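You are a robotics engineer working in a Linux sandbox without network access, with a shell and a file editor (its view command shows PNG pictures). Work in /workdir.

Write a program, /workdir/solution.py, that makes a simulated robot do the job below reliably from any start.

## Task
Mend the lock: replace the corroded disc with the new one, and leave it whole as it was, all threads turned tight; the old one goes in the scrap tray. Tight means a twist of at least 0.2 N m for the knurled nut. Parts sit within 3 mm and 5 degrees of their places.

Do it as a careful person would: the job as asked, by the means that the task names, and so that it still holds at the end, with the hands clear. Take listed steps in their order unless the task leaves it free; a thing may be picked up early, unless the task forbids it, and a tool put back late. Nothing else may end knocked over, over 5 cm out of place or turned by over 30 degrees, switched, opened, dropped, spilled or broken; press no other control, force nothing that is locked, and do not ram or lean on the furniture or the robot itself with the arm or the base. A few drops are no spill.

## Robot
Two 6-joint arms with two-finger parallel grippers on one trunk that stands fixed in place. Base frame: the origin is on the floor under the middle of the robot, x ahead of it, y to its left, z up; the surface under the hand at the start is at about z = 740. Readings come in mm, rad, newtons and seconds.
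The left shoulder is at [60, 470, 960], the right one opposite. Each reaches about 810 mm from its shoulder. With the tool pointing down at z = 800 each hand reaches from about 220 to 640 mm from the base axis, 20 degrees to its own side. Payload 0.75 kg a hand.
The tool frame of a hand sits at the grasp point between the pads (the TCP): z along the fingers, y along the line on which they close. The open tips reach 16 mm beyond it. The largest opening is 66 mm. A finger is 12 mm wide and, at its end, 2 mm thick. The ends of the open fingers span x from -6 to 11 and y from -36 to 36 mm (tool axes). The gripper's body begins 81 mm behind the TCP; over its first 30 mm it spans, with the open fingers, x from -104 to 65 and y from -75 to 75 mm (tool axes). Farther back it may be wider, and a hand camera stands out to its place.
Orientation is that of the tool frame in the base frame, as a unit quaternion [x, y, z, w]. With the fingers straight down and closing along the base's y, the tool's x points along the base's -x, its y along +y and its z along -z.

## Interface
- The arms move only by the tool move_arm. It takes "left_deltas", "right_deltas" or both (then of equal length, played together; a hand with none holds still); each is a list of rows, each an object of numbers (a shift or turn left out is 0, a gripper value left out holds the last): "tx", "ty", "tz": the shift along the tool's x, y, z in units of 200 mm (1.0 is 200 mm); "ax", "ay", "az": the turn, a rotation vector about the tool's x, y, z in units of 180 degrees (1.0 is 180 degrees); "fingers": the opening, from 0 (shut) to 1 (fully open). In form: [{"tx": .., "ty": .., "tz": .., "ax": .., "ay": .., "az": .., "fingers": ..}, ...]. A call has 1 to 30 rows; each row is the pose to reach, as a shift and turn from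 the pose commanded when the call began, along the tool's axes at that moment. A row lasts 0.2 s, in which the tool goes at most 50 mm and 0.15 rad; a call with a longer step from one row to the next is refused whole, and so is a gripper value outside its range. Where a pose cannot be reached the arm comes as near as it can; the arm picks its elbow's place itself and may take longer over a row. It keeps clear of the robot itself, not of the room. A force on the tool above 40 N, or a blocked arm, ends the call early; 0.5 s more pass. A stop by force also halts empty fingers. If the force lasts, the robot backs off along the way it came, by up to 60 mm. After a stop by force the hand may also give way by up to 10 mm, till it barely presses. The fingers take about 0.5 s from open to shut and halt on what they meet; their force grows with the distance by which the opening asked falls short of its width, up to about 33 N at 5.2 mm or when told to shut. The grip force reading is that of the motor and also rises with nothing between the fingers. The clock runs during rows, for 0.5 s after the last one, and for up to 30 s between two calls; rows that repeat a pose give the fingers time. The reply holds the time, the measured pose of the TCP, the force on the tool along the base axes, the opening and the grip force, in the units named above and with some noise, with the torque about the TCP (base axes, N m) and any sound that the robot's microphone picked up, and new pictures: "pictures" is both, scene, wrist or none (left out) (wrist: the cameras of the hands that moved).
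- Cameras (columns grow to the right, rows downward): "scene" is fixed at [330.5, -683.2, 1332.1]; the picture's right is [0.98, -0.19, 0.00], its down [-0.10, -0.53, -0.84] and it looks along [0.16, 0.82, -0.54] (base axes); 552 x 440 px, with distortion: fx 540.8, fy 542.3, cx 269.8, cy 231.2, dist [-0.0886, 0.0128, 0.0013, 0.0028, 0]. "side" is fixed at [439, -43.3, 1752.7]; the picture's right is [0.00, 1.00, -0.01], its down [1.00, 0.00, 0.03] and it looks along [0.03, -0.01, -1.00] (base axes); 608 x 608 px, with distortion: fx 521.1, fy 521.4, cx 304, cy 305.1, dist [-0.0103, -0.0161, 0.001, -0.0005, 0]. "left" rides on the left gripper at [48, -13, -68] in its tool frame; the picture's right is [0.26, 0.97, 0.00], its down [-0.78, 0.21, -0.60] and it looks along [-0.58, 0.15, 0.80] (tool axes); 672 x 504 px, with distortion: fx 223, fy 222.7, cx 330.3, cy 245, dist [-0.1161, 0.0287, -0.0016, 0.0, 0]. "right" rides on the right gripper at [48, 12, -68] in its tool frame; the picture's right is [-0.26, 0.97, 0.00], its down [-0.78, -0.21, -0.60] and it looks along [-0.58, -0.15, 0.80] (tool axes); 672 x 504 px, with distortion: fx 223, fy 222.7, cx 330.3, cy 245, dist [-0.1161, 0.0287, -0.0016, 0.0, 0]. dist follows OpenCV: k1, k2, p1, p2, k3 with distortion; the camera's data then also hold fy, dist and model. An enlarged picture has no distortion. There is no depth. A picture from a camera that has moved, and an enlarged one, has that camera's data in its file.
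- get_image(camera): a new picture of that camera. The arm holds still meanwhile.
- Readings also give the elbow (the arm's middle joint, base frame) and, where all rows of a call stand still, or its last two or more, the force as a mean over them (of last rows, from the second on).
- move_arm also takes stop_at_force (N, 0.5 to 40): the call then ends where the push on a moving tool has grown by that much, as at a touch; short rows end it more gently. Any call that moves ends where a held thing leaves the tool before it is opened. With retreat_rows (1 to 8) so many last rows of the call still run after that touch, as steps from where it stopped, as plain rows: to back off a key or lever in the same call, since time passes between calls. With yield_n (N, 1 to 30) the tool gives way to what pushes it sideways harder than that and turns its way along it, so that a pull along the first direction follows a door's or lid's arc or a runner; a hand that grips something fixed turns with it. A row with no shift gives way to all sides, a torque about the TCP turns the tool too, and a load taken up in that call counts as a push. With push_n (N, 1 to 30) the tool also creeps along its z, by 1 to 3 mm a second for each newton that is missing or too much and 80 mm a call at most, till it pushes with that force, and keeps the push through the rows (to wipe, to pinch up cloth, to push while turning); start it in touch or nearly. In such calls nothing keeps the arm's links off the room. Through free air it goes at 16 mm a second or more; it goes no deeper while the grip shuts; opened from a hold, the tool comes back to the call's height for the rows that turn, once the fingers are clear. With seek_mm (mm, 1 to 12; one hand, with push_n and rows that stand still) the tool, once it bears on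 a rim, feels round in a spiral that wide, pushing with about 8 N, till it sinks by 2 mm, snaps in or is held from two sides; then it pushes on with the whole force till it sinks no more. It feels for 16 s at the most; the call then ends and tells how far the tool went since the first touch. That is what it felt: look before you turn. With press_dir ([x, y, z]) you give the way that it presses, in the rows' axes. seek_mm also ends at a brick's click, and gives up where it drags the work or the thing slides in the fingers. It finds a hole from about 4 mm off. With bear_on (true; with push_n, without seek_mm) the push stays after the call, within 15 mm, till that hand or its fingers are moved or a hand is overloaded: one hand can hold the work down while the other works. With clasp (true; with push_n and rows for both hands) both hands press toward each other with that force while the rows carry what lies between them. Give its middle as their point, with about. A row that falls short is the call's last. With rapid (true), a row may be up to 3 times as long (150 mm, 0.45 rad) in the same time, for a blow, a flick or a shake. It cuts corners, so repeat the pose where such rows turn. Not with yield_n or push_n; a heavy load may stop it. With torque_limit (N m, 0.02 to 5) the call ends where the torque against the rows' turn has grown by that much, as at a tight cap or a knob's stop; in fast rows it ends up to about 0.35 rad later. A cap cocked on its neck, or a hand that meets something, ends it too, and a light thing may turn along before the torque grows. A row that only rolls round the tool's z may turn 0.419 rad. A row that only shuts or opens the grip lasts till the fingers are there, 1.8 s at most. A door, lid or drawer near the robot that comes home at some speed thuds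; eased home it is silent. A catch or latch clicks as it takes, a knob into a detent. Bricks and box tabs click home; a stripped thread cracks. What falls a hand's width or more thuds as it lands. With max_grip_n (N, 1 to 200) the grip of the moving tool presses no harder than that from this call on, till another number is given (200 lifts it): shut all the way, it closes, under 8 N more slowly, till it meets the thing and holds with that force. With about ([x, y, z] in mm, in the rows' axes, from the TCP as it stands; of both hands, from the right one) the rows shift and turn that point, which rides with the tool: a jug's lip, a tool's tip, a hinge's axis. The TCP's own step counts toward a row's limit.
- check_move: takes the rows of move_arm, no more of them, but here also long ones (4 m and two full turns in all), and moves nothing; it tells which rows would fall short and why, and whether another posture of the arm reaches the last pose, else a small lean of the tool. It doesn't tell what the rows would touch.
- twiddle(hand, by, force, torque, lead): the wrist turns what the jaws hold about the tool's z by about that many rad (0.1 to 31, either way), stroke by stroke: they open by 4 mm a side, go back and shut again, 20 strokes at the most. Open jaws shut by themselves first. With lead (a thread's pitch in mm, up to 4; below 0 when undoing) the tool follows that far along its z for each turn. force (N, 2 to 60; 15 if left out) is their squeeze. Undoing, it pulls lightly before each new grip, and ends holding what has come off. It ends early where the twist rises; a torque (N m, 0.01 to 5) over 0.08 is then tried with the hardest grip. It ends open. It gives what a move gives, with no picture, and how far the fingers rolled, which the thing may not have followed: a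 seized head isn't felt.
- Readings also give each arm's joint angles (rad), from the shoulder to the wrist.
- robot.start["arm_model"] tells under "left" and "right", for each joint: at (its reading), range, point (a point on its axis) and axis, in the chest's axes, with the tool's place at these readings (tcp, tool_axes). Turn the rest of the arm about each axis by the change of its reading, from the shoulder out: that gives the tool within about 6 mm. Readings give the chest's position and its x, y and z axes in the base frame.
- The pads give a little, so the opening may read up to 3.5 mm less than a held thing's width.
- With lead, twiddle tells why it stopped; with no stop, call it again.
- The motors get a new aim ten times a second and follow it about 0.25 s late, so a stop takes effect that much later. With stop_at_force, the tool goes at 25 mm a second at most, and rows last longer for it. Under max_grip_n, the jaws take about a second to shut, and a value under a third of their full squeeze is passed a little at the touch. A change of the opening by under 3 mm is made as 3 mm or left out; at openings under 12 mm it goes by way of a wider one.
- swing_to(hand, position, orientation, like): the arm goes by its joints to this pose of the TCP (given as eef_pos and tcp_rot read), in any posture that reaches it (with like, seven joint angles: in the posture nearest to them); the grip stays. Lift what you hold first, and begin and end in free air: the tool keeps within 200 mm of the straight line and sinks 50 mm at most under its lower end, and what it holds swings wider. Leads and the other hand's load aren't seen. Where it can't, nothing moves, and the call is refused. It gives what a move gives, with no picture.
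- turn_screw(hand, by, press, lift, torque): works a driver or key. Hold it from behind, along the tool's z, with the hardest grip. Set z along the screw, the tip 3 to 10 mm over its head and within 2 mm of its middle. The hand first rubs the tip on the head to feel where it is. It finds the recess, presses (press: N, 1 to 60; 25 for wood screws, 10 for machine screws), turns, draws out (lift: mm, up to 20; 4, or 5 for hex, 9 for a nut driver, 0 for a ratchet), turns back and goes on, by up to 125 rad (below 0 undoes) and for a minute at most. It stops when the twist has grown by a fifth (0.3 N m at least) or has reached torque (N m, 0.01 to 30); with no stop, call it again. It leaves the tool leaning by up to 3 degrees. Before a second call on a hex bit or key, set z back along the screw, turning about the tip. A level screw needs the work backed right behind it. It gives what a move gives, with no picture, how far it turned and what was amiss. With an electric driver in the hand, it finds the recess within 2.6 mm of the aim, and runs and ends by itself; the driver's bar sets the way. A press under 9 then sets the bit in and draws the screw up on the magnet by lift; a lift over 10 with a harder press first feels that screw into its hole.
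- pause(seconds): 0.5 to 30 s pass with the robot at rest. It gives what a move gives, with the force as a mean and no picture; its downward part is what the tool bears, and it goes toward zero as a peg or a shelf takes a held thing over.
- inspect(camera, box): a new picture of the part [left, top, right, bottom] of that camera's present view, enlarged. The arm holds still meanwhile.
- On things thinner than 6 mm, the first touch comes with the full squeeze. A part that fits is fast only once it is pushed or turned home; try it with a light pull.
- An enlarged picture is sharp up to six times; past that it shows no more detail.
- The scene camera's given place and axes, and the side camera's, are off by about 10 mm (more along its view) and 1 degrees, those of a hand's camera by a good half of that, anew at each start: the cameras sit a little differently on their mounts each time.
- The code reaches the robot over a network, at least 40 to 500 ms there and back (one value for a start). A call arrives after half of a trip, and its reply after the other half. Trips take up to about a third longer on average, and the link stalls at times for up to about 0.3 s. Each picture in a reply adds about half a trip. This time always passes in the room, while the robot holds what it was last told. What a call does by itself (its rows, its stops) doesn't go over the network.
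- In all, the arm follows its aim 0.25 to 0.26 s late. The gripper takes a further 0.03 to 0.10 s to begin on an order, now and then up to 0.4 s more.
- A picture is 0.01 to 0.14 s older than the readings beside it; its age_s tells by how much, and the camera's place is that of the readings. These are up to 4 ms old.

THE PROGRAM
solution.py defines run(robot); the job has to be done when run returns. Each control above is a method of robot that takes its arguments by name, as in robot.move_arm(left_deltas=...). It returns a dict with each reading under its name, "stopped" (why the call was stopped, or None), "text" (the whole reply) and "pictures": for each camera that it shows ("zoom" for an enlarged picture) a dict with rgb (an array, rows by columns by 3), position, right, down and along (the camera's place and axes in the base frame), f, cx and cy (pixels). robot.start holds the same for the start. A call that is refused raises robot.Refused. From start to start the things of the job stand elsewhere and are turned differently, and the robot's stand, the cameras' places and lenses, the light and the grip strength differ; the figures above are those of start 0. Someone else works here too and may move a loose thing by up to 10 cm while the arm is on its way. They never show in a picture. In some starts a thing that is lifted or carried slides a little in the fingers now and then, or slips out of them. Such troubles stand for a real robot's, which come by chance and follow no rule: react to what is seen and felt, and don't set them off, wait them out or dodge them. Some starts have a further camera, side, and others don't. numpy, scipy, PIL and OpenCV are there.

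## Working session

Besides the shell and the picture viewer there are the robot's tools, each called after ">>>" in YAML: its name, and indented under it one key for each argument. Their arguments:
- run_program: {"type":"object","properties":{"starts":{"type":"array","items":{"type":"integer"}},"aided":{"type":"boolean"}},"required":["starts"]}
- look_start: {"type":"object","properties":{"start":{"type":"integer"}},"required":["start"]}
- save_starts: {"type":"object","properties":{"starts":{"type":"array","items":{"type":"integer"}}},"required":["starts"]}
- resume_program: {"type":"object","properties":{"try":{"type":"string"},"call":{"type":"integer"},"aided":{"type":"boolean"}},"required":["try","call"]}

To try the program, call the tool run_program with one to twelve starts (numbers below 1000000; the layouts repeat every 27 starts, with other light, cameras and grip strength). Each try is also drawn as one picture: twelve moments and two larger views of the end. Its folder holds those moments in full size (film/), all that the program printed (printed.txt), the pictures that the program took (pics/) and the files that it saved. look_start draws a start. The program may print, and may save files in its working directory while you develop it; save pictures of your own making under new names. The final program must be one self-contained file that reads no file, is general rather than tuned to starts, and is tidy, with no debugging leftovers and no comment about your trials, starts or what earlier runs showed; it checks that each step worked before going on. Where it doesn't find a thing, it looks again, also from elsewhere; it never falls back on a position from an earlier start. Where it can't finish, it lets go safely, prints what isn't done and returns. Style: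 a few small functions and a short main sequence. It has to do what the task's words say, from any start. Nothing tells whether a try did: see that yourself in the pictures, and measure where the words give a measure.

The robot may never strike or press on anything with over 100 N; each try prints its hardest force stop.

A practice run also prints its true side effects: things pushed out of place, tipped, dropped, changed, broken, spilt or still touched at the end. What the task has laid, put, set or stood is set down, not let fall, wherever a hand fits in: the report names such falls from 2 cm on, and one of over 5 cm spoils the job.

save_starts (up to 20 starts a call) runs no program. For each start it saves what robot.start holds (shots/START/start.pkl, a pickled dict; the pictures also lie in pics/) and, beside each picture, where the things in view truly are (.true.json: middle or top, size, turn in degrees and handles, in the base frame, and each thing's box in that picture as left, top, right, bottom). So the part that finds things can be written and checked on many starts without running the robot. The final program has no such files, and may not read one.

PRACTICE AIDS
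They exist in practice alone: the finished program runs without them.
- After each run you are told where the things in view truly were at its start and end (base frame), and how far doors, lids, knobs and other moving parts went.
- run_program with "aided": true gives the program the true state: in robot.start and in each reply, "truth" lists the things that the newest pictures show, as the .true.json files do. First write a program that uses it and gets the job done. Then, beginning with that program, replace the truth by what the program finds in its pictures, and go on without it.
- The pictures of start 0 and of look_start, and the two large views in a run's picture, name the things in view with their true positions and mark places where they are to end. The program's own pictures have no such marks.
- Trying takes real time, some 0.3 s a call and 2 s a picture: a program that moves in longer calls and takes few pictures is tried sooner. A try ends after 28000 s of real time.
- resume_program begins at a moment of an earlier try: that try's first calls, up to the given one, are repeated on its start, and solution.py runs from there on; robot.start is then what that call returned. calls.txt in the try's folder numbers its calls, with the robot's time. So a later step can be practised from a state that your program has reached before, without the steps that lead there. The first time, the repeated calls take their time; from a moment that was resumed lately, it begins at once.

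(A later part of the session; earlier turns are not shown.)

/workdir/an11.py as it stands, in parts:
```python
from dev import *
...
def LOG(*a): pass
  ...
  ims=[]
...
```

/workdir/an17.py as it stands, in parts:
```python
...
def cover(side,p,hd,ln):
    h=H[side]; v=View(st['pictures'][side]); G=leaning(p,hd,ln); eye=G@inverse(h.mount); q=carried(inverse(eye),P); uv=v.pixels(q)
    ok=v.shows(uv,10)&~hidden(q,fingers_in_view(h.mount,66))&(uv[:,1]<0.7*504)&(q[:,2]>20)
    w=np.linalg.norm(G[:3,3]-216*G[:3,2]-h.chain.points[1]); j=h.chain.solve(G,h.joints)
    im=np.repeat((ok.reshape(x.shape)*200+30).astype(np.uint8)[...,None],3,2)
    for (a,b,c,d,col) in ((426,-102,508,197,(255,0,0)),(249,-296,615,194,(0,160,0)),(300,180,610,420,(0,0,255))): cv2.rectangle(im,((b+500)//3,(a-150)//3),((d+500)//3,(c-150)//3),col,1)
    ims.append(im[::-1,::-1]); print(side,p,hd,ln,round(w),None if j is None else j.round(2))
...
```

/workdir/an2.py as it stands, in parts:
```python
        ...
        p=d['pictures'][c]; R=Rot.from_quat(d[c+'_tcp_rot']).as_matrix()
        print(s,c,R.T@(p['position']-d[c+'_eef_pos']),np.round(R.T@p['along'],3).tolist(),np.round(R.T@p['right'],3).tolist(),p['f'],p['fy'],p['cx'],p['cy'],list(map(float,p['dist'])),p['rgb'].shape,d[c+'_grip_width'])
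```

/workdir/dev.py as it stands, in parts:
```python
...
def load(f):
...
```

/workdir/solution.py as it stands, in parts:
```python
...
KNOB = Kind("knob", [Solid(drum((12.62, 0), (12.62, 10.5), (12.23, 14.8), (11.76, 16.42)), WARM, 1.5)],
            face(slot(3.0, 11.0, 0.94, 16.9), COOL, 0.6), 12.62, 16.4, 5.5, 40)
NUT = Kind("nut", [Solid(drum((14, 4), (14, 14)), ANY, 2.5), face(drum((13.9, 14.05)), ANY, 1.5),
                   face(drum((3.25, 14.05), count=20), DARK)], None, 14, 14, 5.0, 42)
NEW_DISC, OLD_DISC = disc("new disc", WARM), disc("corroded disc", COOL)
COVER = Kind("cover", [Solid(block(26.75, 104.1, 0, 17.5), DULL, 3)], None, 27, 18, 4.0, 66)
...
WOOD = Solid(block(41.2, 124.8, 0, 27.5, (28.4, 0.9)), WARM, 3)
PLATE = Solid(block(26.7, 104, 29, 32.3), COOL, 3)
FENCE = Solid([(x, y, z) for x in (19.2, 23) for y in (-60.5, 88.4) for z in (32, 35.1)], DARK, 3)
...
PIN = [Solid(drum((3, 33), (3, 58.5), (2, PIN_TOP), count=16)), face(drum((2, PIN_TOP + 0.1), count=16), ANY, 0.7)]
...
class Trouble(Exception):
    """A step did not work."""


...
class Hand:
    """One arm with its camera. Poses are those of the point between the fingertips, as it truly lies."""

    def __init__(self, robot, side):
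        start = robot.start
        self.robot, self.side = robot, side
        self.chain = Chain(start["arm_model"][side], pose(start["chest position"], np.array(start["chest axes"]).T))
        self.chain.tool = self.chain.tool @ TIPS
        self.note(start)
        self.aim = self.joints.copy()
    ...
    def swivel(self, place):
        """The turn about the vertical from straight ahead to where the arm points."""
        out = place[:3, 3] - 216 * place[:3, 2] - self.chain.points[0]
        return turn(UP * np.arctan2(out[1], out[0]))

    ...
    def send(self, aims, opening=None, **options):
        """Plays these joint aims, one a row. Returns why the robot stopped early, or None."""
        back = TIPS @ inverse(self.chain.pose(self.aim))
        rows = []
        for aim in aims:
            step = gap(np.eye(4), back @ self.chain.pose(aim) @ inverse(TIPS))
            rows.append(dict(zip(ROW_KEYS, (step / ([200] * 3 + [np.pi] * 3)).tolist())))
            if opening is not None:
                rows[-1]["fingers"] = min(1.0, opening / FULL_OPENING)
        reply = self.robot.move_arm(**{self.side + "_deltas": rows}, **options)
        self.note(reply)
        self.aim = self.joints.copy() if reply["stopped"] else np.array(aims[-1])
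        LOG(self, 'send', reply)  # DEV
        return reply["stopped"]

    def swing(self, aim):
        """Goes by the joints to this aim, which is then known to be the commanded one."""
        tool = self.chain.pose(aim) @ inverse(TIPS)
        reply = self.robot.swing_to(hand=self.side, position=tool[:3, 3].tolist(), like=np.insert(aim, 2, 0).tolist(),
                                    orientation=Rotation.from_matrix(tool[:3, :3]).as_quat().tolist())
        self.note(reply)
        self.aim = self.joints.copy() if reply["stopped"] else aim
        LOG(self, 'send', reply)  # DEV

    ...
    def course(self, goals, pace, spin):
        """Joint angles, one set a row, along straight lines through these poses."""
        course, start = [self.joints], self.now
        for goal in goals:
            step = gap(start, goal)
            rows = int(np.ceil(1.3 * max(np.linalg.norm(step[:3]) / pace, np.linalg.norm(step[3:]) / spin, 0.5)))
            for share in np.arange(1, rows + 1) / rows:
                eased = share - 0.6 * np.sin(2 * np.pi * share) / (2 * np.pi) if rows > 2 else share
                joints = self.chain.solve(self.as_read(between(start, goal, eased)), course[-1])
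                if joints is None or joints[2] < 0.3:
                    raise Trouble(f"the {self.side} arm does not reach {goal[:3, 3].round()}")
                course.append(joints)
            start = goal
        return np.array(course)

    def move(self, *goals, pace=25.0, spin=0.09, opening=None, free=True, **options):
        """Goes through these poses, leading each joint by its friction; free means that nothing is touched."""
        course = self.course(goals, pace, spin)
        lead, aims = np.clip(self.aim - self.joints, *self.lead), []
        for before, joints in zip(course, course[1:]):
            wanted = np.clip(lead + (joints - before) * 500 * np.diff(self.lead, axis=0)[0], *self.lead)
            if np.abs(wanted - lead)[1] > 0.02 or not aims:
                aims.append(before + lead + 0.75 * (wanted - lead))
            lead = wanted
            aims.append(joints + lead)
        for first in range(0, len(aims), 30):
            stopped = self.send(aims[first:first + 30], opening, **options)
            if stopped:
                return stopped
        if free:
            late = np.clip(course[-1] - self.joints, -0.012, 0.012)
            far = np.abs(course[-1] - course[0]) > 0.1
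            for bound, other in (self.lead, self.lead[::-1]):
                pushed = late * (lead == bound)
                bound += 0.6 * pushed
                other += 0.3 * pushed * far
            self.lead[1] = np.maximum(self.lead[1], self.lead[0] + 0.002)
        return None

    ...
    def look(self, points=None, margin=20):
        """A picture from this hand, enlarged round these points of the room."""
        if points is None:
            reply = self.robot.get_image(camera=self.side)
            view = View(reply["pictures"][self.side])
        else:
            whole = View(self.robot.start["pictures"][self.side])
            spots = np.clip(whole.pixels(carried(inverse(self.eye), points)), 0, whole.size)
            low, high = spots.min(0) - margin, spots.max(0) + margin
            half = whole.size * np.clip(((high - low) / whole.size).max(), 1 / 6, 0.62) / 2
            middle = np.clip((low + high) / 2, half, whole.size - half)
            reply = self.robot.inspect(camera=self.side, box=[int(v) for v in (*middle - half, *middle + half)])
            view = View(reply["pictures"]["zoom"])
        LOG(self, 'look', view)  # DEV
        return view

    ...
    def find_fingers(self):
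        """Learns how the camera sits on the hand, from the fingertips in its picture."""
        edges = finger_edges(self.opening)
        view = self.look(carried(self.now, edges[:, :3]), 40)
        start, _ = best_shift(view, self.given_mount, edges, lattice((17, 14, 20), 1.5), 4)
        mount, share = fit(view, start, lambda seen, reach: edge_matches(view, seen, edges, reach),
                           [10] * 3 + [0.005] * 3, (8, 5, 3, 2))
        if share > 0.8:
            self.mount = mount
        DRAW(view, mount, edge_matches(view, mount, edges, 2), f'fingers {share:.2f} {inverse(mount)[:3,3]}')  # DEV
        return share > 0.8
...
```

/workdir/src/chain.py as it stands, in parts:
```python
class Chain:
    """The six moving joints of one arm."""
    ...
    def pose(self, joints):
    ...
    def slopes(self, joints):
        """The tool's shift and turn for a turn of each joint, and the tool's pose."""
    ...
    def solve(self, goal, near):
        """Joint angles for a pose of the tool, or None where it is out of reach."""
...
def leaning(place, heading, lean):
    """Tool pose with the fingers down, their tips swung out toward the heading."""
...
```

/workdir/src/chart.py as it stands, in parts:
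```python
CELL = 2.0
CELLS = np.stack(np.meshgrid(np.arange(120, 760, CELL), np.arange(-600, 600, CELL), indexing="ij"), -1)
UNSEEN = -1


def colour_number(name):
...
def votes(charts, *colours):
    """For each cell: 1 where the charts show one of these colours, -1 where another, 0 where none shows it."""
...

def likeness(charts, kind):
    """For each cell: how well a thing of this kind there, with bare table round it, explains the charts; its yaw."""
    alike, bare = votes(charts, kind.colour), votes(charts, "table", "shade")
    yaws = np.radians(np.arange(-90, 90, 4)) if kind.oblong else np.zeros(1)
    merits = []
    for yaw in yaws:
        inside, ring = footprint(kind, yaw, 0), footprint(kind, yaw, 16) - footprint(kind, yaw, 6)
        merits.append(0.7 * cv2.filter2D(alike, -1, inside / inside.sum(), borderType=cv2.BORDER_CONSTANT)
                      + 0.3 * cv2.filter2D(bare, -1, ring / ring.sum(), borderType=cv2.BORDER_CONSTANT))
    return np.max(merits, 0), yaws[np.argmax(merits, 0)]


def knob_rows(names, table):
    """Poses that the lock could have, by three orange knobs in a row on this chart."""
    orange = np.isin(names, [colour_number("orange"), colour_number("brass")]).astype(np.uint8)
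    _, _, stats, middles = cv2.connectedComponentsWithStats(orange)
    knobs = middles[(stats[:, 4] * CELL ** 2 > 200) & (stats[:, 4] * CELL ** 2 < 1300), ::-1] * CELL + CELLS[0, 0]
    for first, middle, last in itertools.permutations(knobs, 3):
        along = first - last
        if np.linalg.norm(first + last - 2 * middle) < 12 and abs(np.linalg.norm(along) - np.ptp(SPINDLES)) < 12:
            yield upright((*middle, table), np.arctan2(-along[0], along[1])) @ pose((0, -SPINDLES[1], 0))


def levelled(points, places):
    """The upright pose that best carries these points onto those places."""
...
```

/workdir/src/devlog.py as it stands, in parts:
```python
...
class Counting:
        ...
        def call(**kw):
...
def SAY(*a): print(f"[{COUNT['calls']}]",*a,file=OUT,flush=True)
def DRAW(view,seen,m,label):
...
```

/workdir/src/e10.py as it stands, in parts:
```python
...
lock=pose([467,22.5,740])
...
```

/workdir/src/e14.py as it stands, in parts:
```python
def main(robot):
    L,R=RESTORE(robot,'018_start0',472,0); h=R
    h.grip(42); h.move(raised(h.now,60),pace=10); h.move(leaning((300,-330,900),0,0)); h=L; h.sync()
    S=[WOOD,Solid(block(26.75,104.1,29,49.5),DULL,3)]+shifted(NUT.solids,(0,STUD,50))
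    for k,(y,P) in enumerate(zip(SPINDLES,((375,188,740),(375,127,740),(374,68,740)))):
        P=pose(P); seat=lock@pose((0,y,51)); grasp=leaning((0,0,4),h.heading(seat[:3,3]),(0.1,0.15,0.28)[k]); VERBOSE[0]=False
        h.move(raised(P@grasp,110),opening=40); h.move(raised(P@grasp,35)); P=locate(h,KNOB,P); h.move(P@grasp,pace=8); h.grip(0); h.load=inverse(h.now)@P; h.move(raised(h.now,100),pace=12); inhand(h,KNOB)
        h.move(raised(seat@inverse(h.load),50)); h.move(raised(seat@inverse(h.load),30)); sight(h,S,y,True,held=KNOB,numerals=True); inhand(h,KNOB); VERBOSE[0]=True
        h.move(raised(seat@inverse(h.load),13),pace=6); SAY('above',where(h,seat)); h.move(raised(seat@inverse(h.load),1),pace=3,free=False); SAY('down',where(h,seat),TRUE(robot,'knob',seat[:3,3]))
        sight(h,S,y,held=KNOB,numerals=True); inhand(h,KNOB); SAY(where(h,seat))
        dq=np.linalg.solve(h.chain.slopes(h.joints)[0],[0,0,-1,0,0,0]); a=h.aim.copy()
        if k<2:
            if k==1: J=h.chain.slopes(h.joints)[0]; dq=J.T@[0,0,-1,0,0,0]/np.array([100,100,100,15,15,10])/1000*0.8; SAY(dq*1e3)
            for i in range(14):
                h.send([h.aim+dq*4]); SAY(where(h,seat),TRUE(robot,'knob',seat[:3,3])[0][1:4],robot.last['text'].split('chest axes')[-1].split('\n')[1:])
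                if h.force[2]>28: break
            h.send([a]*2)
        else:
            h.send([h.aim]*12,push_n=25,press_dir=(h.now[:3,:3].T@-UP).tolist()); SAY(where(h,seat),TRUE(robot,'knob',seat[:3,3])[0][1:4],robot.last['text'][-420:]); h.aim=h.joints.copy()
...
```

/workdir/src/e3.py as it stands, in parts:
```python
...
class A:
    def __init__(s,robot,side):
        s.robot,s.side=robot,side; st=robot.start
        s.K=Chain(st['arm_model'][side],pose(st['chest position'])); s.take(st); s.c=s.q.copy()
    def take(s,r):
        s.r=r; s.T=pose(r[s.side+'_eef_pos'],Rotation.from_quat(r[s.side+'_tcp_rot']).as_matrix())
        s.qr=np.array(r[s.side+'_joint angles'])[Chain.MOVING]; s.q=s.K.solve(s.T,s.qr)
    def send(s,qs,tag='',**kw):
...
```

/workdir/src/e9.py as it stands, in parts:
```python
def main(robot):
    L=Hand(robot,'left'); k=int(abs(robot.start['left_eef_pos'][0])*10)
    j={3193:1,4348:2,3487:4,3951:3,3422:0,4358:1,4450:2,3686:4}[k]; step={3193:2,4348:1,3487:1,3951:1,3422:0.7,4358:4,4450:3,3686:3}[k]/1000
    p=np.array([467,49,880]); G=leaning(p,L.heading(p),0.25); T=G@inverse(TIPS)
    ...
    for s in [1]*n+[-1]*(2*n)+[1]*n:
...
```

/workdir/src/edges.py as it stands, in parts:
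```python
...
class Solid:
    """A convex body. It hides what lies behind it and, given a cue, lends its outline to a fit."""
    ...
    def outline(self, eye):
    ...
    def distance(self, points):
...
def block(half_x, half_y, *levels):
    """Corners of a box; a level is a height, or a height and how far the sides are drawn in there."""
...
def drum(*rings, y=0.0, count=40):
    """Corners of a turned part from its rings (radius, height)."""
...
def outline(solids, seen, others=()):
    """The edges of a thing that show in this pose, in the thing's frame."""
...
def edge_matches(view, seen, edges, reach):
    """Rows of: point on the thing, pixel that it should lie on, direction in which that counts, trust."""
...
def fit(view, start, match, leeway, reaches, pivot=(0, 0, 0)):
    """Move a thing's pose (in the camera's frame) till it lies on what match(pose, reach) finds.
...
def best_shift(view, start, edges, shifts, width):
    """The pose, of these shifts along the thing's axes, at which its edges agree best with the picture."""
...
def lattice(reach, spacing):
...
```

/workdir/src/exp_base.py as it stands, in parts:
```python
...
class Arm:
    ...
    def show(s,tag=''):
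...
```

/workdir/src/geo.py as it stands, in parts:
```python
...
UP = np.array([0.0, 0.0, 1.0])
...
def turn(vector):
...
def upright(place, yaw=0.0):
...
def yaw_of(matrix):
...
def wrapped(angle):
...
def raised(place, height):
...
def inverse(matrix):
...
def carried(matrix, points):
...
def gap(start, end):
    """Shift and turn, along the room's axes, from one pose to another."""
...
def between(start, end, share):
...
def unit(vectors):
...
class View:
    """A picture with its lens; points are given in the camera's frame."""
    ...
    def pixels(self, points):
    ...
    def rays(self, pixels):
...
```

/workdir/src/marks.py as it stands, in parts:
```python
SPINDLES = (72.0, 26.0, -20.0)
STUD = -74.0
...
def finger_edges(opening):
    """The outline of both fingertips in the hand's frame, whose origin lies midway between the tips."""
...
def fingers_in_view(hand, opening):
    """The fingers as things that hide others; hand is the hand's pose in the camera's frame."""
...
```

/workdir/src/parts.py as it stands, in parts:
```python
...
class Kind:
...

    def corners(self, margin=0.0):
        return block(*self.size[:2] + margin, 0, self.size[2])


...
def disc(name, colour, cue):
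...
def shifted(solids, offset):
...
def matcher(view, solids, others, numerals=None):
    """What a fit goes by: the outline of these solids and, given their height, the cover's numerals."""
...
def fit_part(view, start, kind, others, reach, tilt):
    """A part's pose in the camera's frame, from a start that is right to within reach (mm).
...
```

View /workdir/v/a.png

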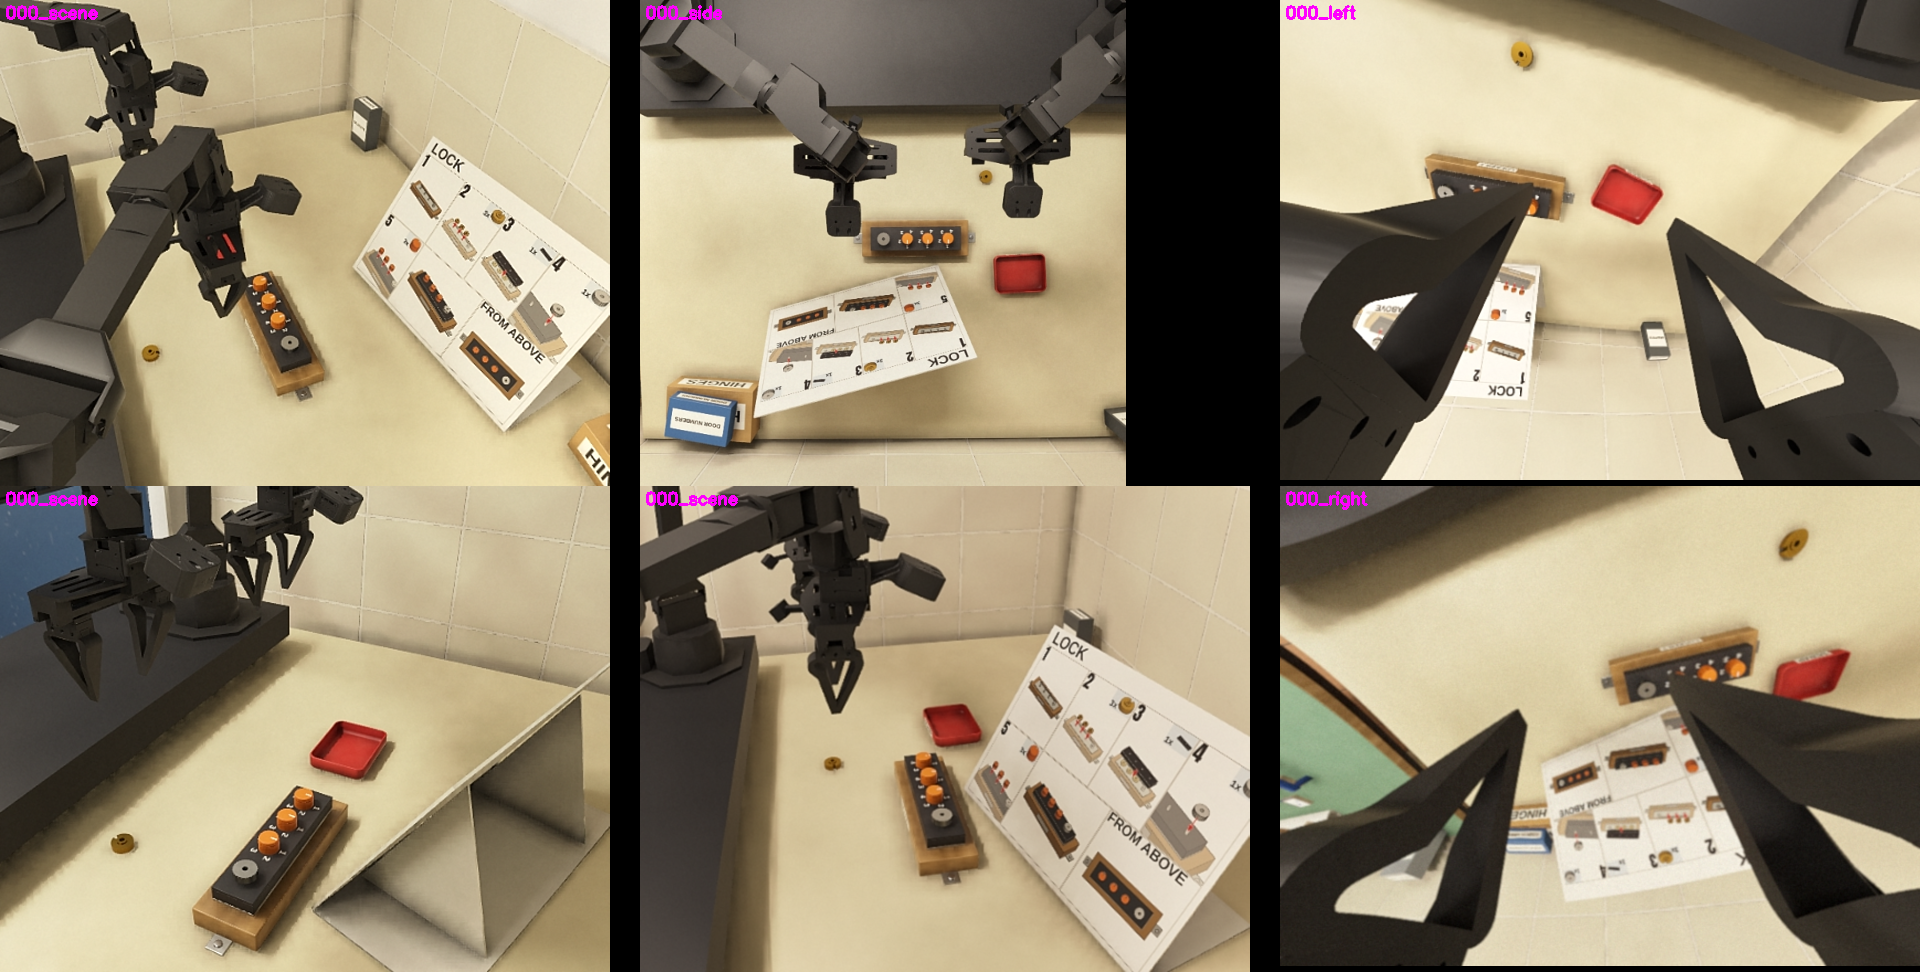

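```bash
cd /workdir; python3 - <<'E'
from an11 import *
a=View(load('shots/0/pics/000_side.png')); b=View(load('shots/0/pics/000_scene.png'))
for z in (800,820,840,860):
    o=[]
    for v,p in ((a,(304,131)),(b,(107,137)),(b,(76,435))):
        r=v.read[:3,:3]@v.rays([p])[0]; o.append((v.read[:3,3]+r*(z-v.read[2,3])/r[2])[:2].round())
    print(z,o)
E
cat > src/hand.py <<'E'


TIPS = pose((3.6, 0, 16))
WRIST, REACH = 216.0, 584.0
ROW_KEYS = ("tx", "ty", "tz", "ax", "ay", "az")
FULL_OPENING = 66.0
STIFFNESS = np.array([250, 250, 300, 30, 30, 10]) * 1000.0


class Trouble(Exception):
    """A step did not work."""


def hull(opening):
    """Points on the outside of a hand: fingers, body, bracket and camera."""
    fingers = [(x, side * (opening / 2 + 3 + 0.47 * back), -back) for back in (0, 10, 20, 35, 55, 74)
               for x in (-6 - 0.37 * back, 0, 6 + 0.2 * back) for side in (-1, 1)]
    body = [(x, y, -97) for x in (-40, 0, 40) for y in (-75, -40, 0, 40, 75)]
    bracket = [(x, y, z) for x, z in ((-70, -97), (-108, -97), (-145, -125)) for y in (-30, 0, 30)]
    camera = [(x, y, z) for x, z in ((30, -88), (56, -72), (75, -100)) for y in (-32, -16, 0, 16, 32)]
    return np.array(fingers + body + bracket + camera, float)


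class Hand:
    """One arm with its camera. Poses are those of the point between the fingertips, as it truly lies."""

    def __init__(self, robot, side):
        start = robot.start
        self.robot, self.side = robot, side
        self.chain = Chain(start["arm_model"][side], pose(start["chest position"], np.array(start["chest axes"]).T))
        self.chain.tool = self.chain.tool @ TIPS
        self.shoulder = self.chain.points[1]
        self.note(start)
        self.aim = self.joints.copy()
        # How far a joint's aim has to lead it, backward and forward, to get it over its friction.
        self.lead = np.array([[-3, -52, -13, -5, -10, -6], [3, -8, 7, 5, 4, 6]]) / 1000
        self.lens = View(start["pictures"][side])
        self.mount = inverse(self.lens.read) @ self.read
        self.error = np.zeros(6)
        self.part = self.load = None
        self.adrift = False

    def note(self, reply):
        self.read = pose(reply[self.side + "_eef_pos"],
                         Rotation.from_quat(reply[self.side + "_tcp_rot"]).as_matrix()) @ TIPS
        coarse = np.array(reply[self.side + "_joint angles"])[Chain.MOVING]
        fine = self.chain.solve(self.read, coarse)
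        self.joints = coarse if fine is None or np.abs(fine - coarse).max() > 0.05 else fine
        self.opening = reply[self.side + "_grip_width"]
        self.force = np.array(reply[self.side + "_force"])
        self.torque = np.array(reply[self.side + "_torque"])
        self.text = reply.get("text", "")

    def arm(self, place):
        """From the shoulder to the wrist."""
        return place[:3, 3] - WRIST * place[:3, 2] - self.shoulder

    def swivel(self, place):
        """The turn about the vertical from straight ahead to where the arm points."""
        x, y = unit(self.arm(place)[:2])
        return np.array([[x, -y, 0], [y, x, 0], [0, 0, 1]])

    def twist(self, place):
        """How far the hand is turned about the vertical from where the arm points."""
        return yaw_of(self.swivel(place).T @ -place[:3, :3])

    def truly(self, read):
        shift, twist = self.error.reshape(2, 3) @ self.swivel(read).T
        return pose(read[:3, 3] + shift, turn(twist) @ read[:3, :3])

    def as_read(self, true):
        read = true
        for _ in range(3):
            shift, twist = self.error.reshape(2, 3) @ self.swivel(read).T
            read = pose(true[:3, 3] - shift, turn(-twist) @ true[:3, :3])
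        return read

    def correct(self, true):
        self.error = (gap(self.read, true).reshape(2, 3) @ self.swivel(self.read)).ravel()

    @property
    def now(self):
        return self.truly(self.read)

    @property
    def eye(self):
        return self.now @ inverse(self.mount)

    @property
    def holding(self):
        return self.part is not None and self.opening > self.part.kind.width / 2

    def strain(self, goal):
        """How awkward a pose is for the arm; infinite where it is out of reach."""
        if np.linalg.norm(self.arm(goal)) > REACH + 30 or abs(self.twist(goal)) > 1.95:
            return np.inf
        arm = self.arm(self.as_read(goal))
        if np.linalg.norm(arm) > REACH or np.linalg.norm(arm[:2]) < 190:
            return np.inf
        return self.twist(goal) ** 2 + (max(np.linalg.norm(arm) - REACH + 30, 0) / 12) ** 2

    def obey(self, call, aim, **arguments):
        """Makes a call that moves the arm to this aim. After a stop, the commanded pose is unknown."""
        try:
            reply = call(**arguments)
        except self.robot.Refused as refusal:
            raise Trouble(f"the {self.side} arm refused a move: {refusal}")
        self.note(reply)
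        self.aim = np.array(aim)
        LOG(self, 'send', reply)  # DEV
        if reply["stopped"]:
            self.aim, self.adrift = self.joints.copy(), True
            raise Trouble(f"the {self.side} arm was stopped: {reply['stopped']}")
        if self.part is not None and not self.holding:
            raise Trouble(f"the {self.part.kind.name} slipped out of the {self.side} hand")

    def send(self, aims, opening=None, **options):
        """Plays these joint aims, one a row."""
        back = TIPS @ inverse(self.chain.pose(self.aim))
        rows = []
        for aim in aims:
            step = gap(np.eye(4), back @ self.chain.pose(aim) @ inverse(TIPS))
            rows.append(dict(zip(ROW_KEYS, (step / ([200] * 3 + [np.pi] * 3)).tolist())))
            if opening is not None:
                rows[-1]["fingers"] = min(1.0, opening / FULL_OPENING)
        self.obey(self.robot.move_arm, aims[-1], **{self.side + "_deltas": rows}, **options)

    def swing(self, aim):
        """Goes by the joints to this aim, which is then known to be the commanded one."""
        tool = self.chain.pose(aim) @ inverse(TIPS)
        self.obey(self.robot.swing_to, aim, hand=self.side, position=tool[:3, 3].tolist(),
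                  orientation=Rotation.from_matrix(tool[:3, :3]).as_quat().tolist(), like=np.insert(aim, 2, 0).tolist())
        self.adrift = False

    def joints_for(self, goal, near, slack=0.0):
        """Joint angles for a pose, which may be drawn in toward the shoulder by slack to get within reach."""
        read = self.as_read(goal)
        arm = self.arm(read)
        read[:2, 3] -= unit(arm[:2]) * np.clip(np.linalg.norm(arm) - REACH - 10, 0, slack)
        joints = self.chain.solve(read, near)
        if joints is None or joints[2] < 0.3:
            raise Trouble(f"the {self.side} arm does not reach {goal[:3, 3].round()}")
        return joints

    def course(self, goals, pace, spin):
        """Joint angles, one set a row, along straight lines through these poses."""
        course, start = [self.joints], self.now
        for goal in goals:
            step = gap(start, goal)
            rows = int(np.ceil(1.3 * max(np.linalg.norm(step[:3]) / pace, np.linalg.norm(step[3:]) / spin, 0.5)))
            for share in np.arange(1, rows + 1) / rows:
                eased = share - 0.6 * np.sin(2 * np.pi * share) / (2 * np.pi) if rows > 2 else share
                course.append(self.joints_for(between(start, goal, eased), course[-1], 40 * (share < 1)))
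            start = goal
        return np.array(course)

    def move(self, *goals, pace=25.0, spin=0.09, opening=None, free=True, **options):
        """Goes through these poses, leading each joint by its friction; free means that nothing is touched."""
        course = self.course(goals, pace, spin)
        lead, aims = np.clip(self.aim - self.joints, *self.lead), []
        for before, joints in zip(course, course[1:]):
            wanted = np.clip(lead + (joints - before) * 500 * np.diff(self.lead, axis=0)[0], *self.lead)
            if np.abs(wanted - lead)[1] > 0.02 or not aims:
                aims.append(before + lead + 0.75 * (wanted - lead))
            lead = wanted
            aims.append(joints + lead)
        aims = list(short_steps(self.chain, self.aim, aims, 0.4 if options.get("rapid") else 0.14))
        for first in range(0, len(aims), 30):
            self.send(aims[first:first + 30], opening, **options)
        if free and not self.adrift:
            self.learn(lead, course)

    def learn(self, lead, course):
        """Brings the leads nearer to those that would have ended this course on its goal."""
        late = np.clip(course[-1] - self.joints, -0.012, 0.012)
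        far = np.abs(course[-1] - course[0]) > 0.1
        for bound, other in (self.lead, self.lead[::-1]):
            pushed = late * (lead == bound)
            bound += 0.6 * pushed
            other += 0.3 * pushed * far
        self.lead[1] = np.maximum(self.lead[1], self.lead[0] + 0.002)

    def push_down(self, newtons):
        """Presses harder by about this much without going sideways."""
        self.send([self.aim + self.chain.slopes(self.joints)[0][:3].T @ (-newtons * UP) / STIFFNESS] * 2)

    def grip(self, opening, force=200):
        self.send([self.aim] * 3, opening, max_grip_n=force)

    def look(self, points=None, margin=0):
        """A picture from this hand, enlarged round these points of the room."""
        if points is None:
            view = View(self.robot.get_image(camera=self.side)["pictures"][self.side])
        else:
            size = self.lens.size
            spots = np.clip(self.lens.pixels(carried(inverse(self.eye), points)), 0, size)
            low, high = spots.min(0) - margin, spots.max(0) + margin
            half = size * np.clip(((high - low) / size).max(), 1 / 6, 0.62) / 2
            middle = np.clip((low + high) / 2, half, size - half)
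            box = [int(edge) for edge in (*middle - half, *middle + half)]
            view = View(self.robot.inspect(camera=self.side, box=box)["pictures"]["zoom"])
        LOG(self, 'look', view)  # DEV
        return view

    def fingers(self):
        return fingers_in_view(self.mount, self.opening)

    def in_the_way(self):
        """The fingers and what they hold, as things that hide others."""
        if self.part is None:
            return self.fingers()
        return self.fingers() + [([self.part.kind.bulk(3)], self.mount @ self.load)]

    def find_fingers(self):
        """Learns how the camera sits on the hand, from the fingertips in its picture."""
        edges = finger_edges(self.opening)
        view = self.look(carried(self.now, edges[:, :3]), 40)
        start, _ = best_shift(view, self.mount, edges, lattice((17, 14, 20), 1.5), 4)
        mount, share = fit(view, start, lambda seen, reach: edge_matches(view, seen, edges, reach),
                           [10] * 3 + [0.005] * 3, (8, 5, 3, 2))
        if share > 0.8:
            self.mount = mount
        DRAW(view, mount, edge_matches(view, mount, edges, 2), f'fingers {share:.2f} {inverse(mount)[:3,3]}')  # DEV
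        return share > 0.8

    def see_load(self):
        """Measures how the part lies in the fingers."""
        kind = self.part.kind
        view = self.look(carried(self.now @ self.load, block(*np.minimum(kind.size[:2] + 5, 48), 0, kind.size[2])), 10)
        for reach in (4, 12):
            seen, share, clear = fit_part(view, self.mount @ self.load, kind, self.fingers(), reach, 0.04)
            NOTE_LOAD(self, view, seen, share, clear)  # DEV
            if share > 0.5:
                self.load = inverse(self.mount) @ seen
                return
        raise Trouble(f"the {kind.name} does not lie in the fingers as it should")
E
cat >> src/chain.py <<'E'


def short_steps(chain, start, aims, spin):
    """The same way through these joint aims, in steps that fit in a row."""
    for aim in aims:
        step = gap(chain.pose(start), chain.pose(aim))
        count = int(max(np.linalg.norm(step[:3]) / 44, np.linalg.norm(step[3:]) / spin)) + 1
        yield from np.linspace(start, aim, count + 1)[1:]
        start = aim
E
python3 - <<'E'
s=open('/workdir/src/parts.py').read()
s=s.replace('''    def corners(self, margin=0.0):
        return block(*self.size[:2] + margin, 0, self.size[2])
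''','''    def bulk(self, margin=0.0):
        """A plain solid round it."""
        depth, length, height = self.size + margin
        return Solid(block(depth, length, -margin, height) if self.oblong
                     else drum((depth, -margin), (depth, height), count=16))
''')
open('/workdir/src/parts.py','w').write(s)
E
```

```text
800 [array([151., -50.]), array([169., 636.]), array([ 183., -259.])]
820 [array([157., -49.]), array([175., 586.]), array([ 188., -275.])]
840 [array([163., -49.]), array([181., 537.]), array([ 194., -291.])]
860 [array([169., -49.]), array([187., 487.]), array([ 200., -307.])]
```

```bash
cd /workdir; python3 - <<'E'
import pickle
log=pickle.load(open('runs/019_start0/log.pkl','rb'))
for e in log:
    if e['kind']=='send' and 'snap' in e['text']: print(e['call'],e['force'],e['opening']); t=e['text']
print(t)
st=pickle.load(open('shots/0/start.pkl','rb')); print(list(st))
E
python3 - <<'E'
s=open('/workdir/src/hand.py').read()
s=s.replace('''    def push_down(self''','''    def lower(self, goal):
        """Goes down toward this pose in short steps, till something bears the hand."""
        above = self.now[2, 3] - goal[2, 3]
        for height in np.linspace(above, 0, max(2, int(above / 4) + 2))[1:]:
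            self.move(raised(goal, height), pace=4, free=False)
            if self.now[2, 3] - goal[2, 3] - height > 3:
                return

    def push_down(self''')
open('/workdir/src/hand.py','w').write(s)
s=open('/workdir/src/chart.py').read()
s=s.replace('''def likeness(charts, kind):
    """For each cell: how well a thing of this kind there, with bare table round it, explains the charts; its yaw."""
    alike, bare = votes(charts, kind.colour), votes(charts, "table", "shade")''','''def likeness(names, kind, ground):
    """For each cell: how well a thing of this kind there, lying on this ground, explains a chart; and its yaw."""
    alike, bare = votes([names], kind.colour), votes([names], *ground)''')
s=s.replace('UNSEEN = -1\n','UNSEEN = -1\nBARE = ("table", "shade")\n')
s=s.replace('''def knob_rows(''','''def distances(place):
    return np.linalg.norm(CELLS - place[:2, 3], axis=2)


def knob_rows(''')
open('/workdir/src/chart.py','w').write(s)
E
cat > src/bench.py <<'E'


TABLE_GUESS = 740.0
CRUISE = 96.0
PLINTH = Solid([(x, y, z) for x in (-200, 180) for y in (-650, 650) for z in (700, 850)])
# Places of the left hand (fingertips, heading, lean); those of the right one mirror them.
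RESTS = (((290, 390, 880), 0.0, 0.0), ((260, 260, 900), -0.6, 0.0), ((330, 470, 900), 0.3, 0.0))
LOOKOUTS = (((430, 130, 1030), -0.3, 0.2), ((330, 210, 1030), -0.3, 0.0))
MORE_LOOKOUTS = (((480, 330, 1030), 0.0, 0.25), ((360, 50, 1030), -0.5, 0.1), ((300, 420, 1030), 0.0, 0.0))
LEANS = np.arange(0.1, 0.66, 0.05)
STROKES = np.arange(1.2, 0.45, -0.1)


def station(hand, place, heading, lean):
    side = 1 if hand.side == "left" else -1
    return leaning(np.multiply(place, (1, side, 1)), side * heading, lean)


class Thing:
    """A loose thing, or a part of the lock with its seat there. Fitted means that it is on its pin."""

    def __init__(self, kind, *offset):
        self.kind, self.offset, self.fitted = kind, np.array(offset, float), bool(offset)
        self.place = self.fitting = self.error = None


class Bench:
    """What is known of the table, the lock and the hands, and the ways to find it out."""

    def __init__(self, robot):
        self.hands = [Hand(robot, side) for side in ("left", "right")]
        self.knobs = [Thing(KNOB, 0, y, KNOB_SEAT) for y in SPINDLES]
        self.discs = [Thing(DISC, 0, y, DISC_SEAT) for y in SPINDLES]
        self.nut, self.cover = Thing(NUT, 0, STUD, NUT_SEAT), Thing(COVER, 0, 0, COVER_SEAT)
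        self.new_disc, self.tray = Thing(NEW_DISC), Thing(TRAY)
        self.old_disc = self.lock = self.bare = self.busy = None
        self.table = TABLE_GUESS

    def things(self):
        return [*self.knobs, *self.discs, self.nut, self.cover, self.new_disc, self.tray]

    def lying_about(self, but=None):
        held = [but] + [hand.part for hand in self.hands]
        return [thing for thing in self.things() if not thing.fitted and thing.place is not None and thing not in held]

    def seat(self, part):
        return self.lock @ pose(part.offset)

    def lock_solids(self, but=None):
        """The lock as it shows now."""
        shut = self.cover.fitted and but is not self.cover
        solids = [WOOD, SHUT] if shut else [WOOD, PLATE, FENCE]
        for y in SPINDLES:
            solids += shifted(PIN, (0, y, 0))
        for part in [*self.knobs, self.nut] if shut else [*self.discs, self.new_disc]:
            if part.fitted and part is not but:
                solids += shifted(part.kind.body[:3], part.offset)
        return solids

    def obstacles(self, but=None):
        """Plain solids round all that stands on the table, in the room's frame."""
        tall = Solid(block(27, 104, 0, 68 if self.cover.fitted else 46))
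        bodies = [(solid, self.lock) for solid in (WOOD, TABS, tall, Solid(block(4, 80, 0, 64)))]
        bodies += [(thing.kind.bulk(), thing.place) for thing in self.lying_about(but)]
        return [PLINTH] + [Solid(carried(place, solid.corners)) for solid, place in bodies]

    def aloft(self, goal):
        return raised(goal, max(0.0, self.table + CRUISE - goal[2, 3]))

    def rise(self, hand, pace=15):
        if hand.now[2, 3] < self.table + CRUISE - 8:
            hand.move(self.aloft(hand.now), pace=pace, free=False)

    def travel(self, hand, goal, opening=None):
        """Takes the hand, high over all things, to above this pose; the other hand makes way."""
        if self.busy not in (None, hand):
            self.rest(self.busy)
        self.busy = hand
        self.rise(hand)
        start, end = hand.now, self.aloft(goal)
        roll = hand.twist(end) - hand.twist(start) + yaw_of(hand.swivel(start).T @ hand.swivel(end))
        halfway = pose((start[:3, 3] + end[:3, 3]) / 2, turn(UP * roll / 2) @ start[:3, :3])
        hand.move(*[halfway] * int(abs(roll) > 2), end, opening=opening, pace=25 if hand.part else 35, spin=0.12)

    def rest(self, hand):
        self.travel(hand, station(hand, *RESTS[0]))
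        self.busy = None

    def wake(self):
        """Brings the hands to rest and has each camera find its fingers."""
        for hand in self.hands:
            for rest in RESTS:
                hand.swing(hand.joints_for(station(hand, *rest), hand.joints) + hand.lead.mean(0))
                if hand.find_fingers():
                    break
            else:
                raise Trouble(f"the {hand.side} camera does not see its fingers")

    def lock_in_view(self, hand, view):
        """The hand's pose in the frame of the whole lock, or None where that does not show."""
        guesses = list(knob_rows(chart(view, hand.eye, hand.fingers(), self.table + 60), self.table))
        for guess in guesses:
            close = hand.look(carried(guess, block(60, 160, 0, 68)))
            seen, share = fit(close, inverse(hand.eye) @ guess, matcher(close, self.lock_solids(), hand.fingers()),
                              [20] * 3 + [0.08] * 3, (20, 14, 10, 6, 4, 3), (0, 0, 50))
            SAY('lock in view', hand.side, round(share, 2))  # DEV
            if share > 0.7:
                return inverse(seen) @ hand.mount
        return None

    def survey(self):
        """Looks over the table with both hands: finds the lock, the bare table, the tray and the new disc."""
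        pictures, sightings = [], {}
        for hand in self.hands:
            for count, lookout in enumerate(LOOKOUTS + MORE_LOOKOUTS):
                if count >= len(LOOKOUTS) and hand in sightings:
                    break
                self.travel(hand, station(hand, *lookout))
                pictures.append((hand, hand.read, hand.look()))
                found = None if hand in sightings else self.lock_in_view(hand, pictures[-1][2])
                if found is not None:
                    sightings[hand] = (hand.read, found)
        if not sightings:
            raise Trouble("the lock is not to be seen")
        probes = [(0, -60, 0), (0, 0, 0), (0, 60, 0)]
        self.lock = levelled(*(np.vstack([carried(pair[k], probes) for pair in sightings.values()]) for k in (1, 0)))
        self.table = self.lock[2, 3]
        for hand, (read, found) in sightings.items():
            hand.correct(self.lock @ found, read)
        charts = [chart(view, hand.truly(read) @ inverse(hand.mount), hand.fingers(), self.table + 8)
                  for hand, read, view in pictures]
        self.bare = cv2.medianBlur(votes(charts, *BARE), 5) > 0
        for part in self.things():
            if part.fitted:
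                part.place = self.seat(part)
            elif not self.pick_out(part, charts):
                self.search(part)
        SAY('lock', self.lock[:3, 3], np.degrees(yaw_of(self.lock)), 'disc', self.new_disc.place[:3, 3], 'tray', self.tray.place[:3, 3])  # DEV

    def chart(self, hand):
        return chart(hand.look(), hand.eye, hand.in_the_way(), self.table + 8)

    def pick_out(self, thing, charts, within=np.inf, ground=BARE, least=0.5):
        """Looks for a thing on these charts, best where it was last; tells whether it is there."""
        last = thing.place
        handicap = np.zeros(CELLS.shape[:2]) if last is None else distances(last) / 1000 + 9 * (distances(last) > within)
        for other in self.lying_about(thing):
            handicap += 9 * (distances(other.place) < 25) * (other.kind.colour == thing.kind.colour)
        merits, yaws = np.swapaxes([likeness(names, thing.kind, ground) for names in charts], 0, 1)
        best = np.unravel_index((merits - handicap).argmax(), merits.shape)
        SAY('pick out', thing.kind.name, round(merits[best], 2), CELLS[best[1:]], 'was', None if last is None else last[:2, 3])  # DEV
        if merits[best] < least or handicap[best[1:]] > 5:
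            return False
        yaw = 0.0 if last is None else yaw_of(last)
        if thing.kind.oblong:
            yaw += wrapped(2 * (yaws[best] - yaw)) / 2
        thing.place = upright((*CELLS[best[1:]], self.table), yaw)
        return True

    def search(self, thing):
        """Looks for a thing from one lookout after another, with the nearer hand first."""
        near = (0, 0, 0) if thing.place is None else thing.place[:3, 3]
        hands = sorted(self.hands, key=lambda hand: np.linalg.norm(hand.shoulder - near))
        for lookouts, hand in itertools.product((LOOKOUTS, MORE_LOOKOUTS), hands):
            for lookout in lookouts:
                self.travel(hand, station(hand, *lookout))
                if self.pick_out(thing, [self.chart(hand)]):
                    return
        raise Trouble(f"the {thing.kind.name} is not to be seen")

    def sight(self, hand, part, rough=False):
        """Corrects the hand's idea of where it is, from a picture of the lock round this part's seat."""
        pivot = (0, part.offset[1], 60)
        view = hand.look(np.vstack([carried(self.lock @ pose(pivot), block(45, 60, -30, 8)),
                                    carried(hand.now, block(18, 18, -8))]))
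        solids, others = self.lock_solids(hand.part), hand.in_the_way()
        match = matcher(view, solids, others, 50 if SHUT in solids else None)
        start = inverse(hand.eye) @ self.lock
        for reach in (0, 12, 24)[rough:]:
            shifts = lattice((reach, reach, 0.7 * reach), max(1.5, reach / 10))
            seen, _ = best_shift(view, start, outline(solids, start, others), shifts, 4)
            seen, share = (fit(view, seen, match, [10] * 3 + [0.06] * 3, (14, 10, 6, 4, 3), pivot) if reach
                           else fit(view, seen, match, [3] * 3 + [0.015] * 3, (10, 6, 4, 3), pivot))
            NOTE_SIGHT(self, hand, view, seen, share, match, reach)  # DEV
            if share > 0.5:
                return hand.correct(self.lock @ inverse(seen) @ hand.mount, hand.read)
        raise Trouble("the lock does not look as it should")

    def examine(self, hand, part, reach):
        """Measures where a part lies, from close by; tells whether it is there."""
        kind = part.kind
        view = hand.look(carried(part.place, block(*np.minimum(kind.size[:2], 45) + reach + 5, 0, kind.size[2])))
        others = hand.fingers() + [(self.lock_solids(part), inverse(hand.eye) @ self.lock)] * (kind is not COVER)
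        seen, share, clear = fit_part(view, inverse(hand.eye) @ part.place, kind, others, reach, 0.03)
        NOTE_PART(hand, part, view, seen, share, clear, others)  # DEV
        if share < 0.55:
            return False
        found = hand.eye @ seen
        part.place = upright(found[:3, 3], yaw_of(found))
        return True

    def effort(self, hand, goal, opening, obstacles):
        """How awkward and how cramped a pose of the hand is; infinite where it won't do."""
        strain = hand.strain(self.aloft(goal))
        if np.isinf(strain) or not obstacles:
            return strain
        room = min(solid.distance(carried(goal, hull(opening))) for solid in obstacles)
        return strain + (max(0, 20 - room) / 7) ** 2 if room > 2 else np.inf

    def best_grasp(self, kind, place, headings, obstacles=(), rolls=()):
        """The hand, and its pose on a thing, with which that is easiest to take and to turn by these angles."""
        options = []
        for hand, heading, lean in itertools.product(self.hands, headings, LEANS):
            grasp = leaning((0, 0, kind.hold), np.radians(heading), lean)
            effort = self.effort(hand, place @ grasp, kind.opening, obstacles) + (lean / 0.3) ** 2
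            effort += sum(hand.strain(place @ upright((0, 0, 0), roll) @ grasp) / 4 for roll in rolls)
            options.append((effort, hand, grasp))
        effort, hand, grasp = min(options, key=lambda option: option[0])
        SAY('grasp', kind.name, hand.side, round(effort, 1), np.degrees(yaw_of(-place @ grasp)).round(), np.arccos(-grasp[2, 2]).round(2))  # DEV
        if np.isinf(effort):
            raise Trouble(f"no hand gets at the {kind.name}")
        return hand, grasp

    def fitting(self, part):
        """The hand and the grasp with which a part comes off the lock and goes on it."""
        if part.fitting is None:
            rolls = (-0.9, 0.9) if part.kind is NUT else ()
            part.fitting = self.best_grasp(part.kind, self.seat(part), part.kind.headings, rolls=rolls)
        return part.fitting

    def parking_place(self, hand):
        """A bare place near by for what the hand holds, from which it can also be taken for the lock."""
        part = hand.part
        uses = [(hand, inverse(hand.load))] + [self.fitting(part)] * (part is not self.old_disc)
        obstacles = self.obstacles()
        taken = ~self.bare
        for solid in obstacles:
            corners = (solid.corners[:, :2] - CELLS[0, 0])[:, ::-1] / CELL
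            taken = cv2.fillConvexPoly(taken.astype(np.uint8), cv2.convexHull(corners.astype(np.int32)), 1)
        room = cv2.distanceTransform(1 - taken, cv2.DIST_L2, 5) * CELL - part.kind.size[0]
        spine = np.linspace(-1, 1, 7) * (part.kind.size[1] - part.kind.size[0])
        costs = distances(hand.now) / 80 + (np.maximum(50 - room, 0) / 12) ** 2 + 99 * (room < 22)
        best = (np.inf, None)
        for row, column in sorted(np.argwhere(costs[::6, ::6] < 99) * 6, key=lambda cell: costs[tuple(cell)]):
            if costs[row, column] > best[0]:
                break
            for yaw in yaw_of(self.lock) + np.radians(np.arange(0, 360, 20)):
                place = upright((*CELLS[row, column], self.table), yaw)
                cells = (carried(place, np.outer(spine, (0, 1, 0)))[:, :2] - CELLS[0, 0]) / CELL
                least = room[tuple(np.clip(cells.astype(int), 0, np.array(room.shape) - 1).T)].min()
                cost = costs[row, column] + (max(40 - least, 0) / 12) ** 2 if least >= 22 else np.inf
                for user, grasp in uses:
                    if cost < best[0]:
                        cost += self.effort(user, place @ grasp, part.kind.opening, obstacles) / 2
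                best = min(best, (cost, place), key=lambda option: option[0])
        if best[1] is None:
            raise Trouble(f"there is no room for the {part.kind.name}")
        SAY('park', part.kind.name, round(best[0], 1), best[1][:3, 3], np.degrees(yaw_of(best[1])).round())  # DEV
        return best[1]
E
python3 - <<'E'
s=open('/workdir/src/hand.py').read()
s=s.replace('''    def correct(self, true):
        self.error = (gap(self.read, true).reshape(2, 3) @ self.swivel(self.read)).ravel()''','''    def correct(self, true, read):
        self.error = (gap(read, true).reshape(2, 3) @ self.swivel(read)).ravel()''')
open('/workdir/src/hand.py','w').write(s)
E
```

```text
523 [ 6.6 -6.7 13.9] 23.8
time: 1144.3
left_eef_pos: [468.7, 53.5, 808.8]
left_tcp_rot: [0.351, 0.935, -0.032, 0.05]
left_force: [6.6, -6.7, 13.9]
left_torque: [-0.15, -0.06, -0.06]
left_grip_width: 23.8
left_grip_force: 32.9
left_joint angles: [0.789, 0.915, 0.0, 0.956, 0.017, 1.155, 0.063]
left_elbow: [252.9, 276.1, 1095.9]
right_eef_pos: [306.4, -340.1, 911.4]
right_tcp_rot: [-0.023, 1.0, -0.014, 0.015]
right_force: [1.0, 0.1, -1.0]
right_torque: [-0.02, -0.01, 0.01]
right_grip_width: 41.8
right_grip_force: 0.0
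right_joint angles: [0.513, -0.136, 0.0, 2.246, -0.044, 1.018, 0.487]
right_elbow: [76.0, -461.1, 1265.0]
left joints allow a turn about the tool's z of: [3.142, -2.967]
chest position: [0.0, -0.2, 959.9]
chest axes: [[1.0, 0.0, 0.0], [0.0, 1.0, 0.0002], [0.0, -0.0002, 1.0]]
heard: snap
['stopped', 'text', 'time', 'left_eef_pos', 'left_tcp_rot', 'left_force', 'left_torque', 'left_grip_width', 'left_grip_force', 'left_joint angles', 'left_elbow', 'right_eef_pos', 'right_tcp_rot', 'right_force', 'right_torque', 'right_grip_width', 'right_grip_force', 'right_joint angles', 'right_elbow', 'chest position', 'chest axes', 'pictures', 'arm_model']
```

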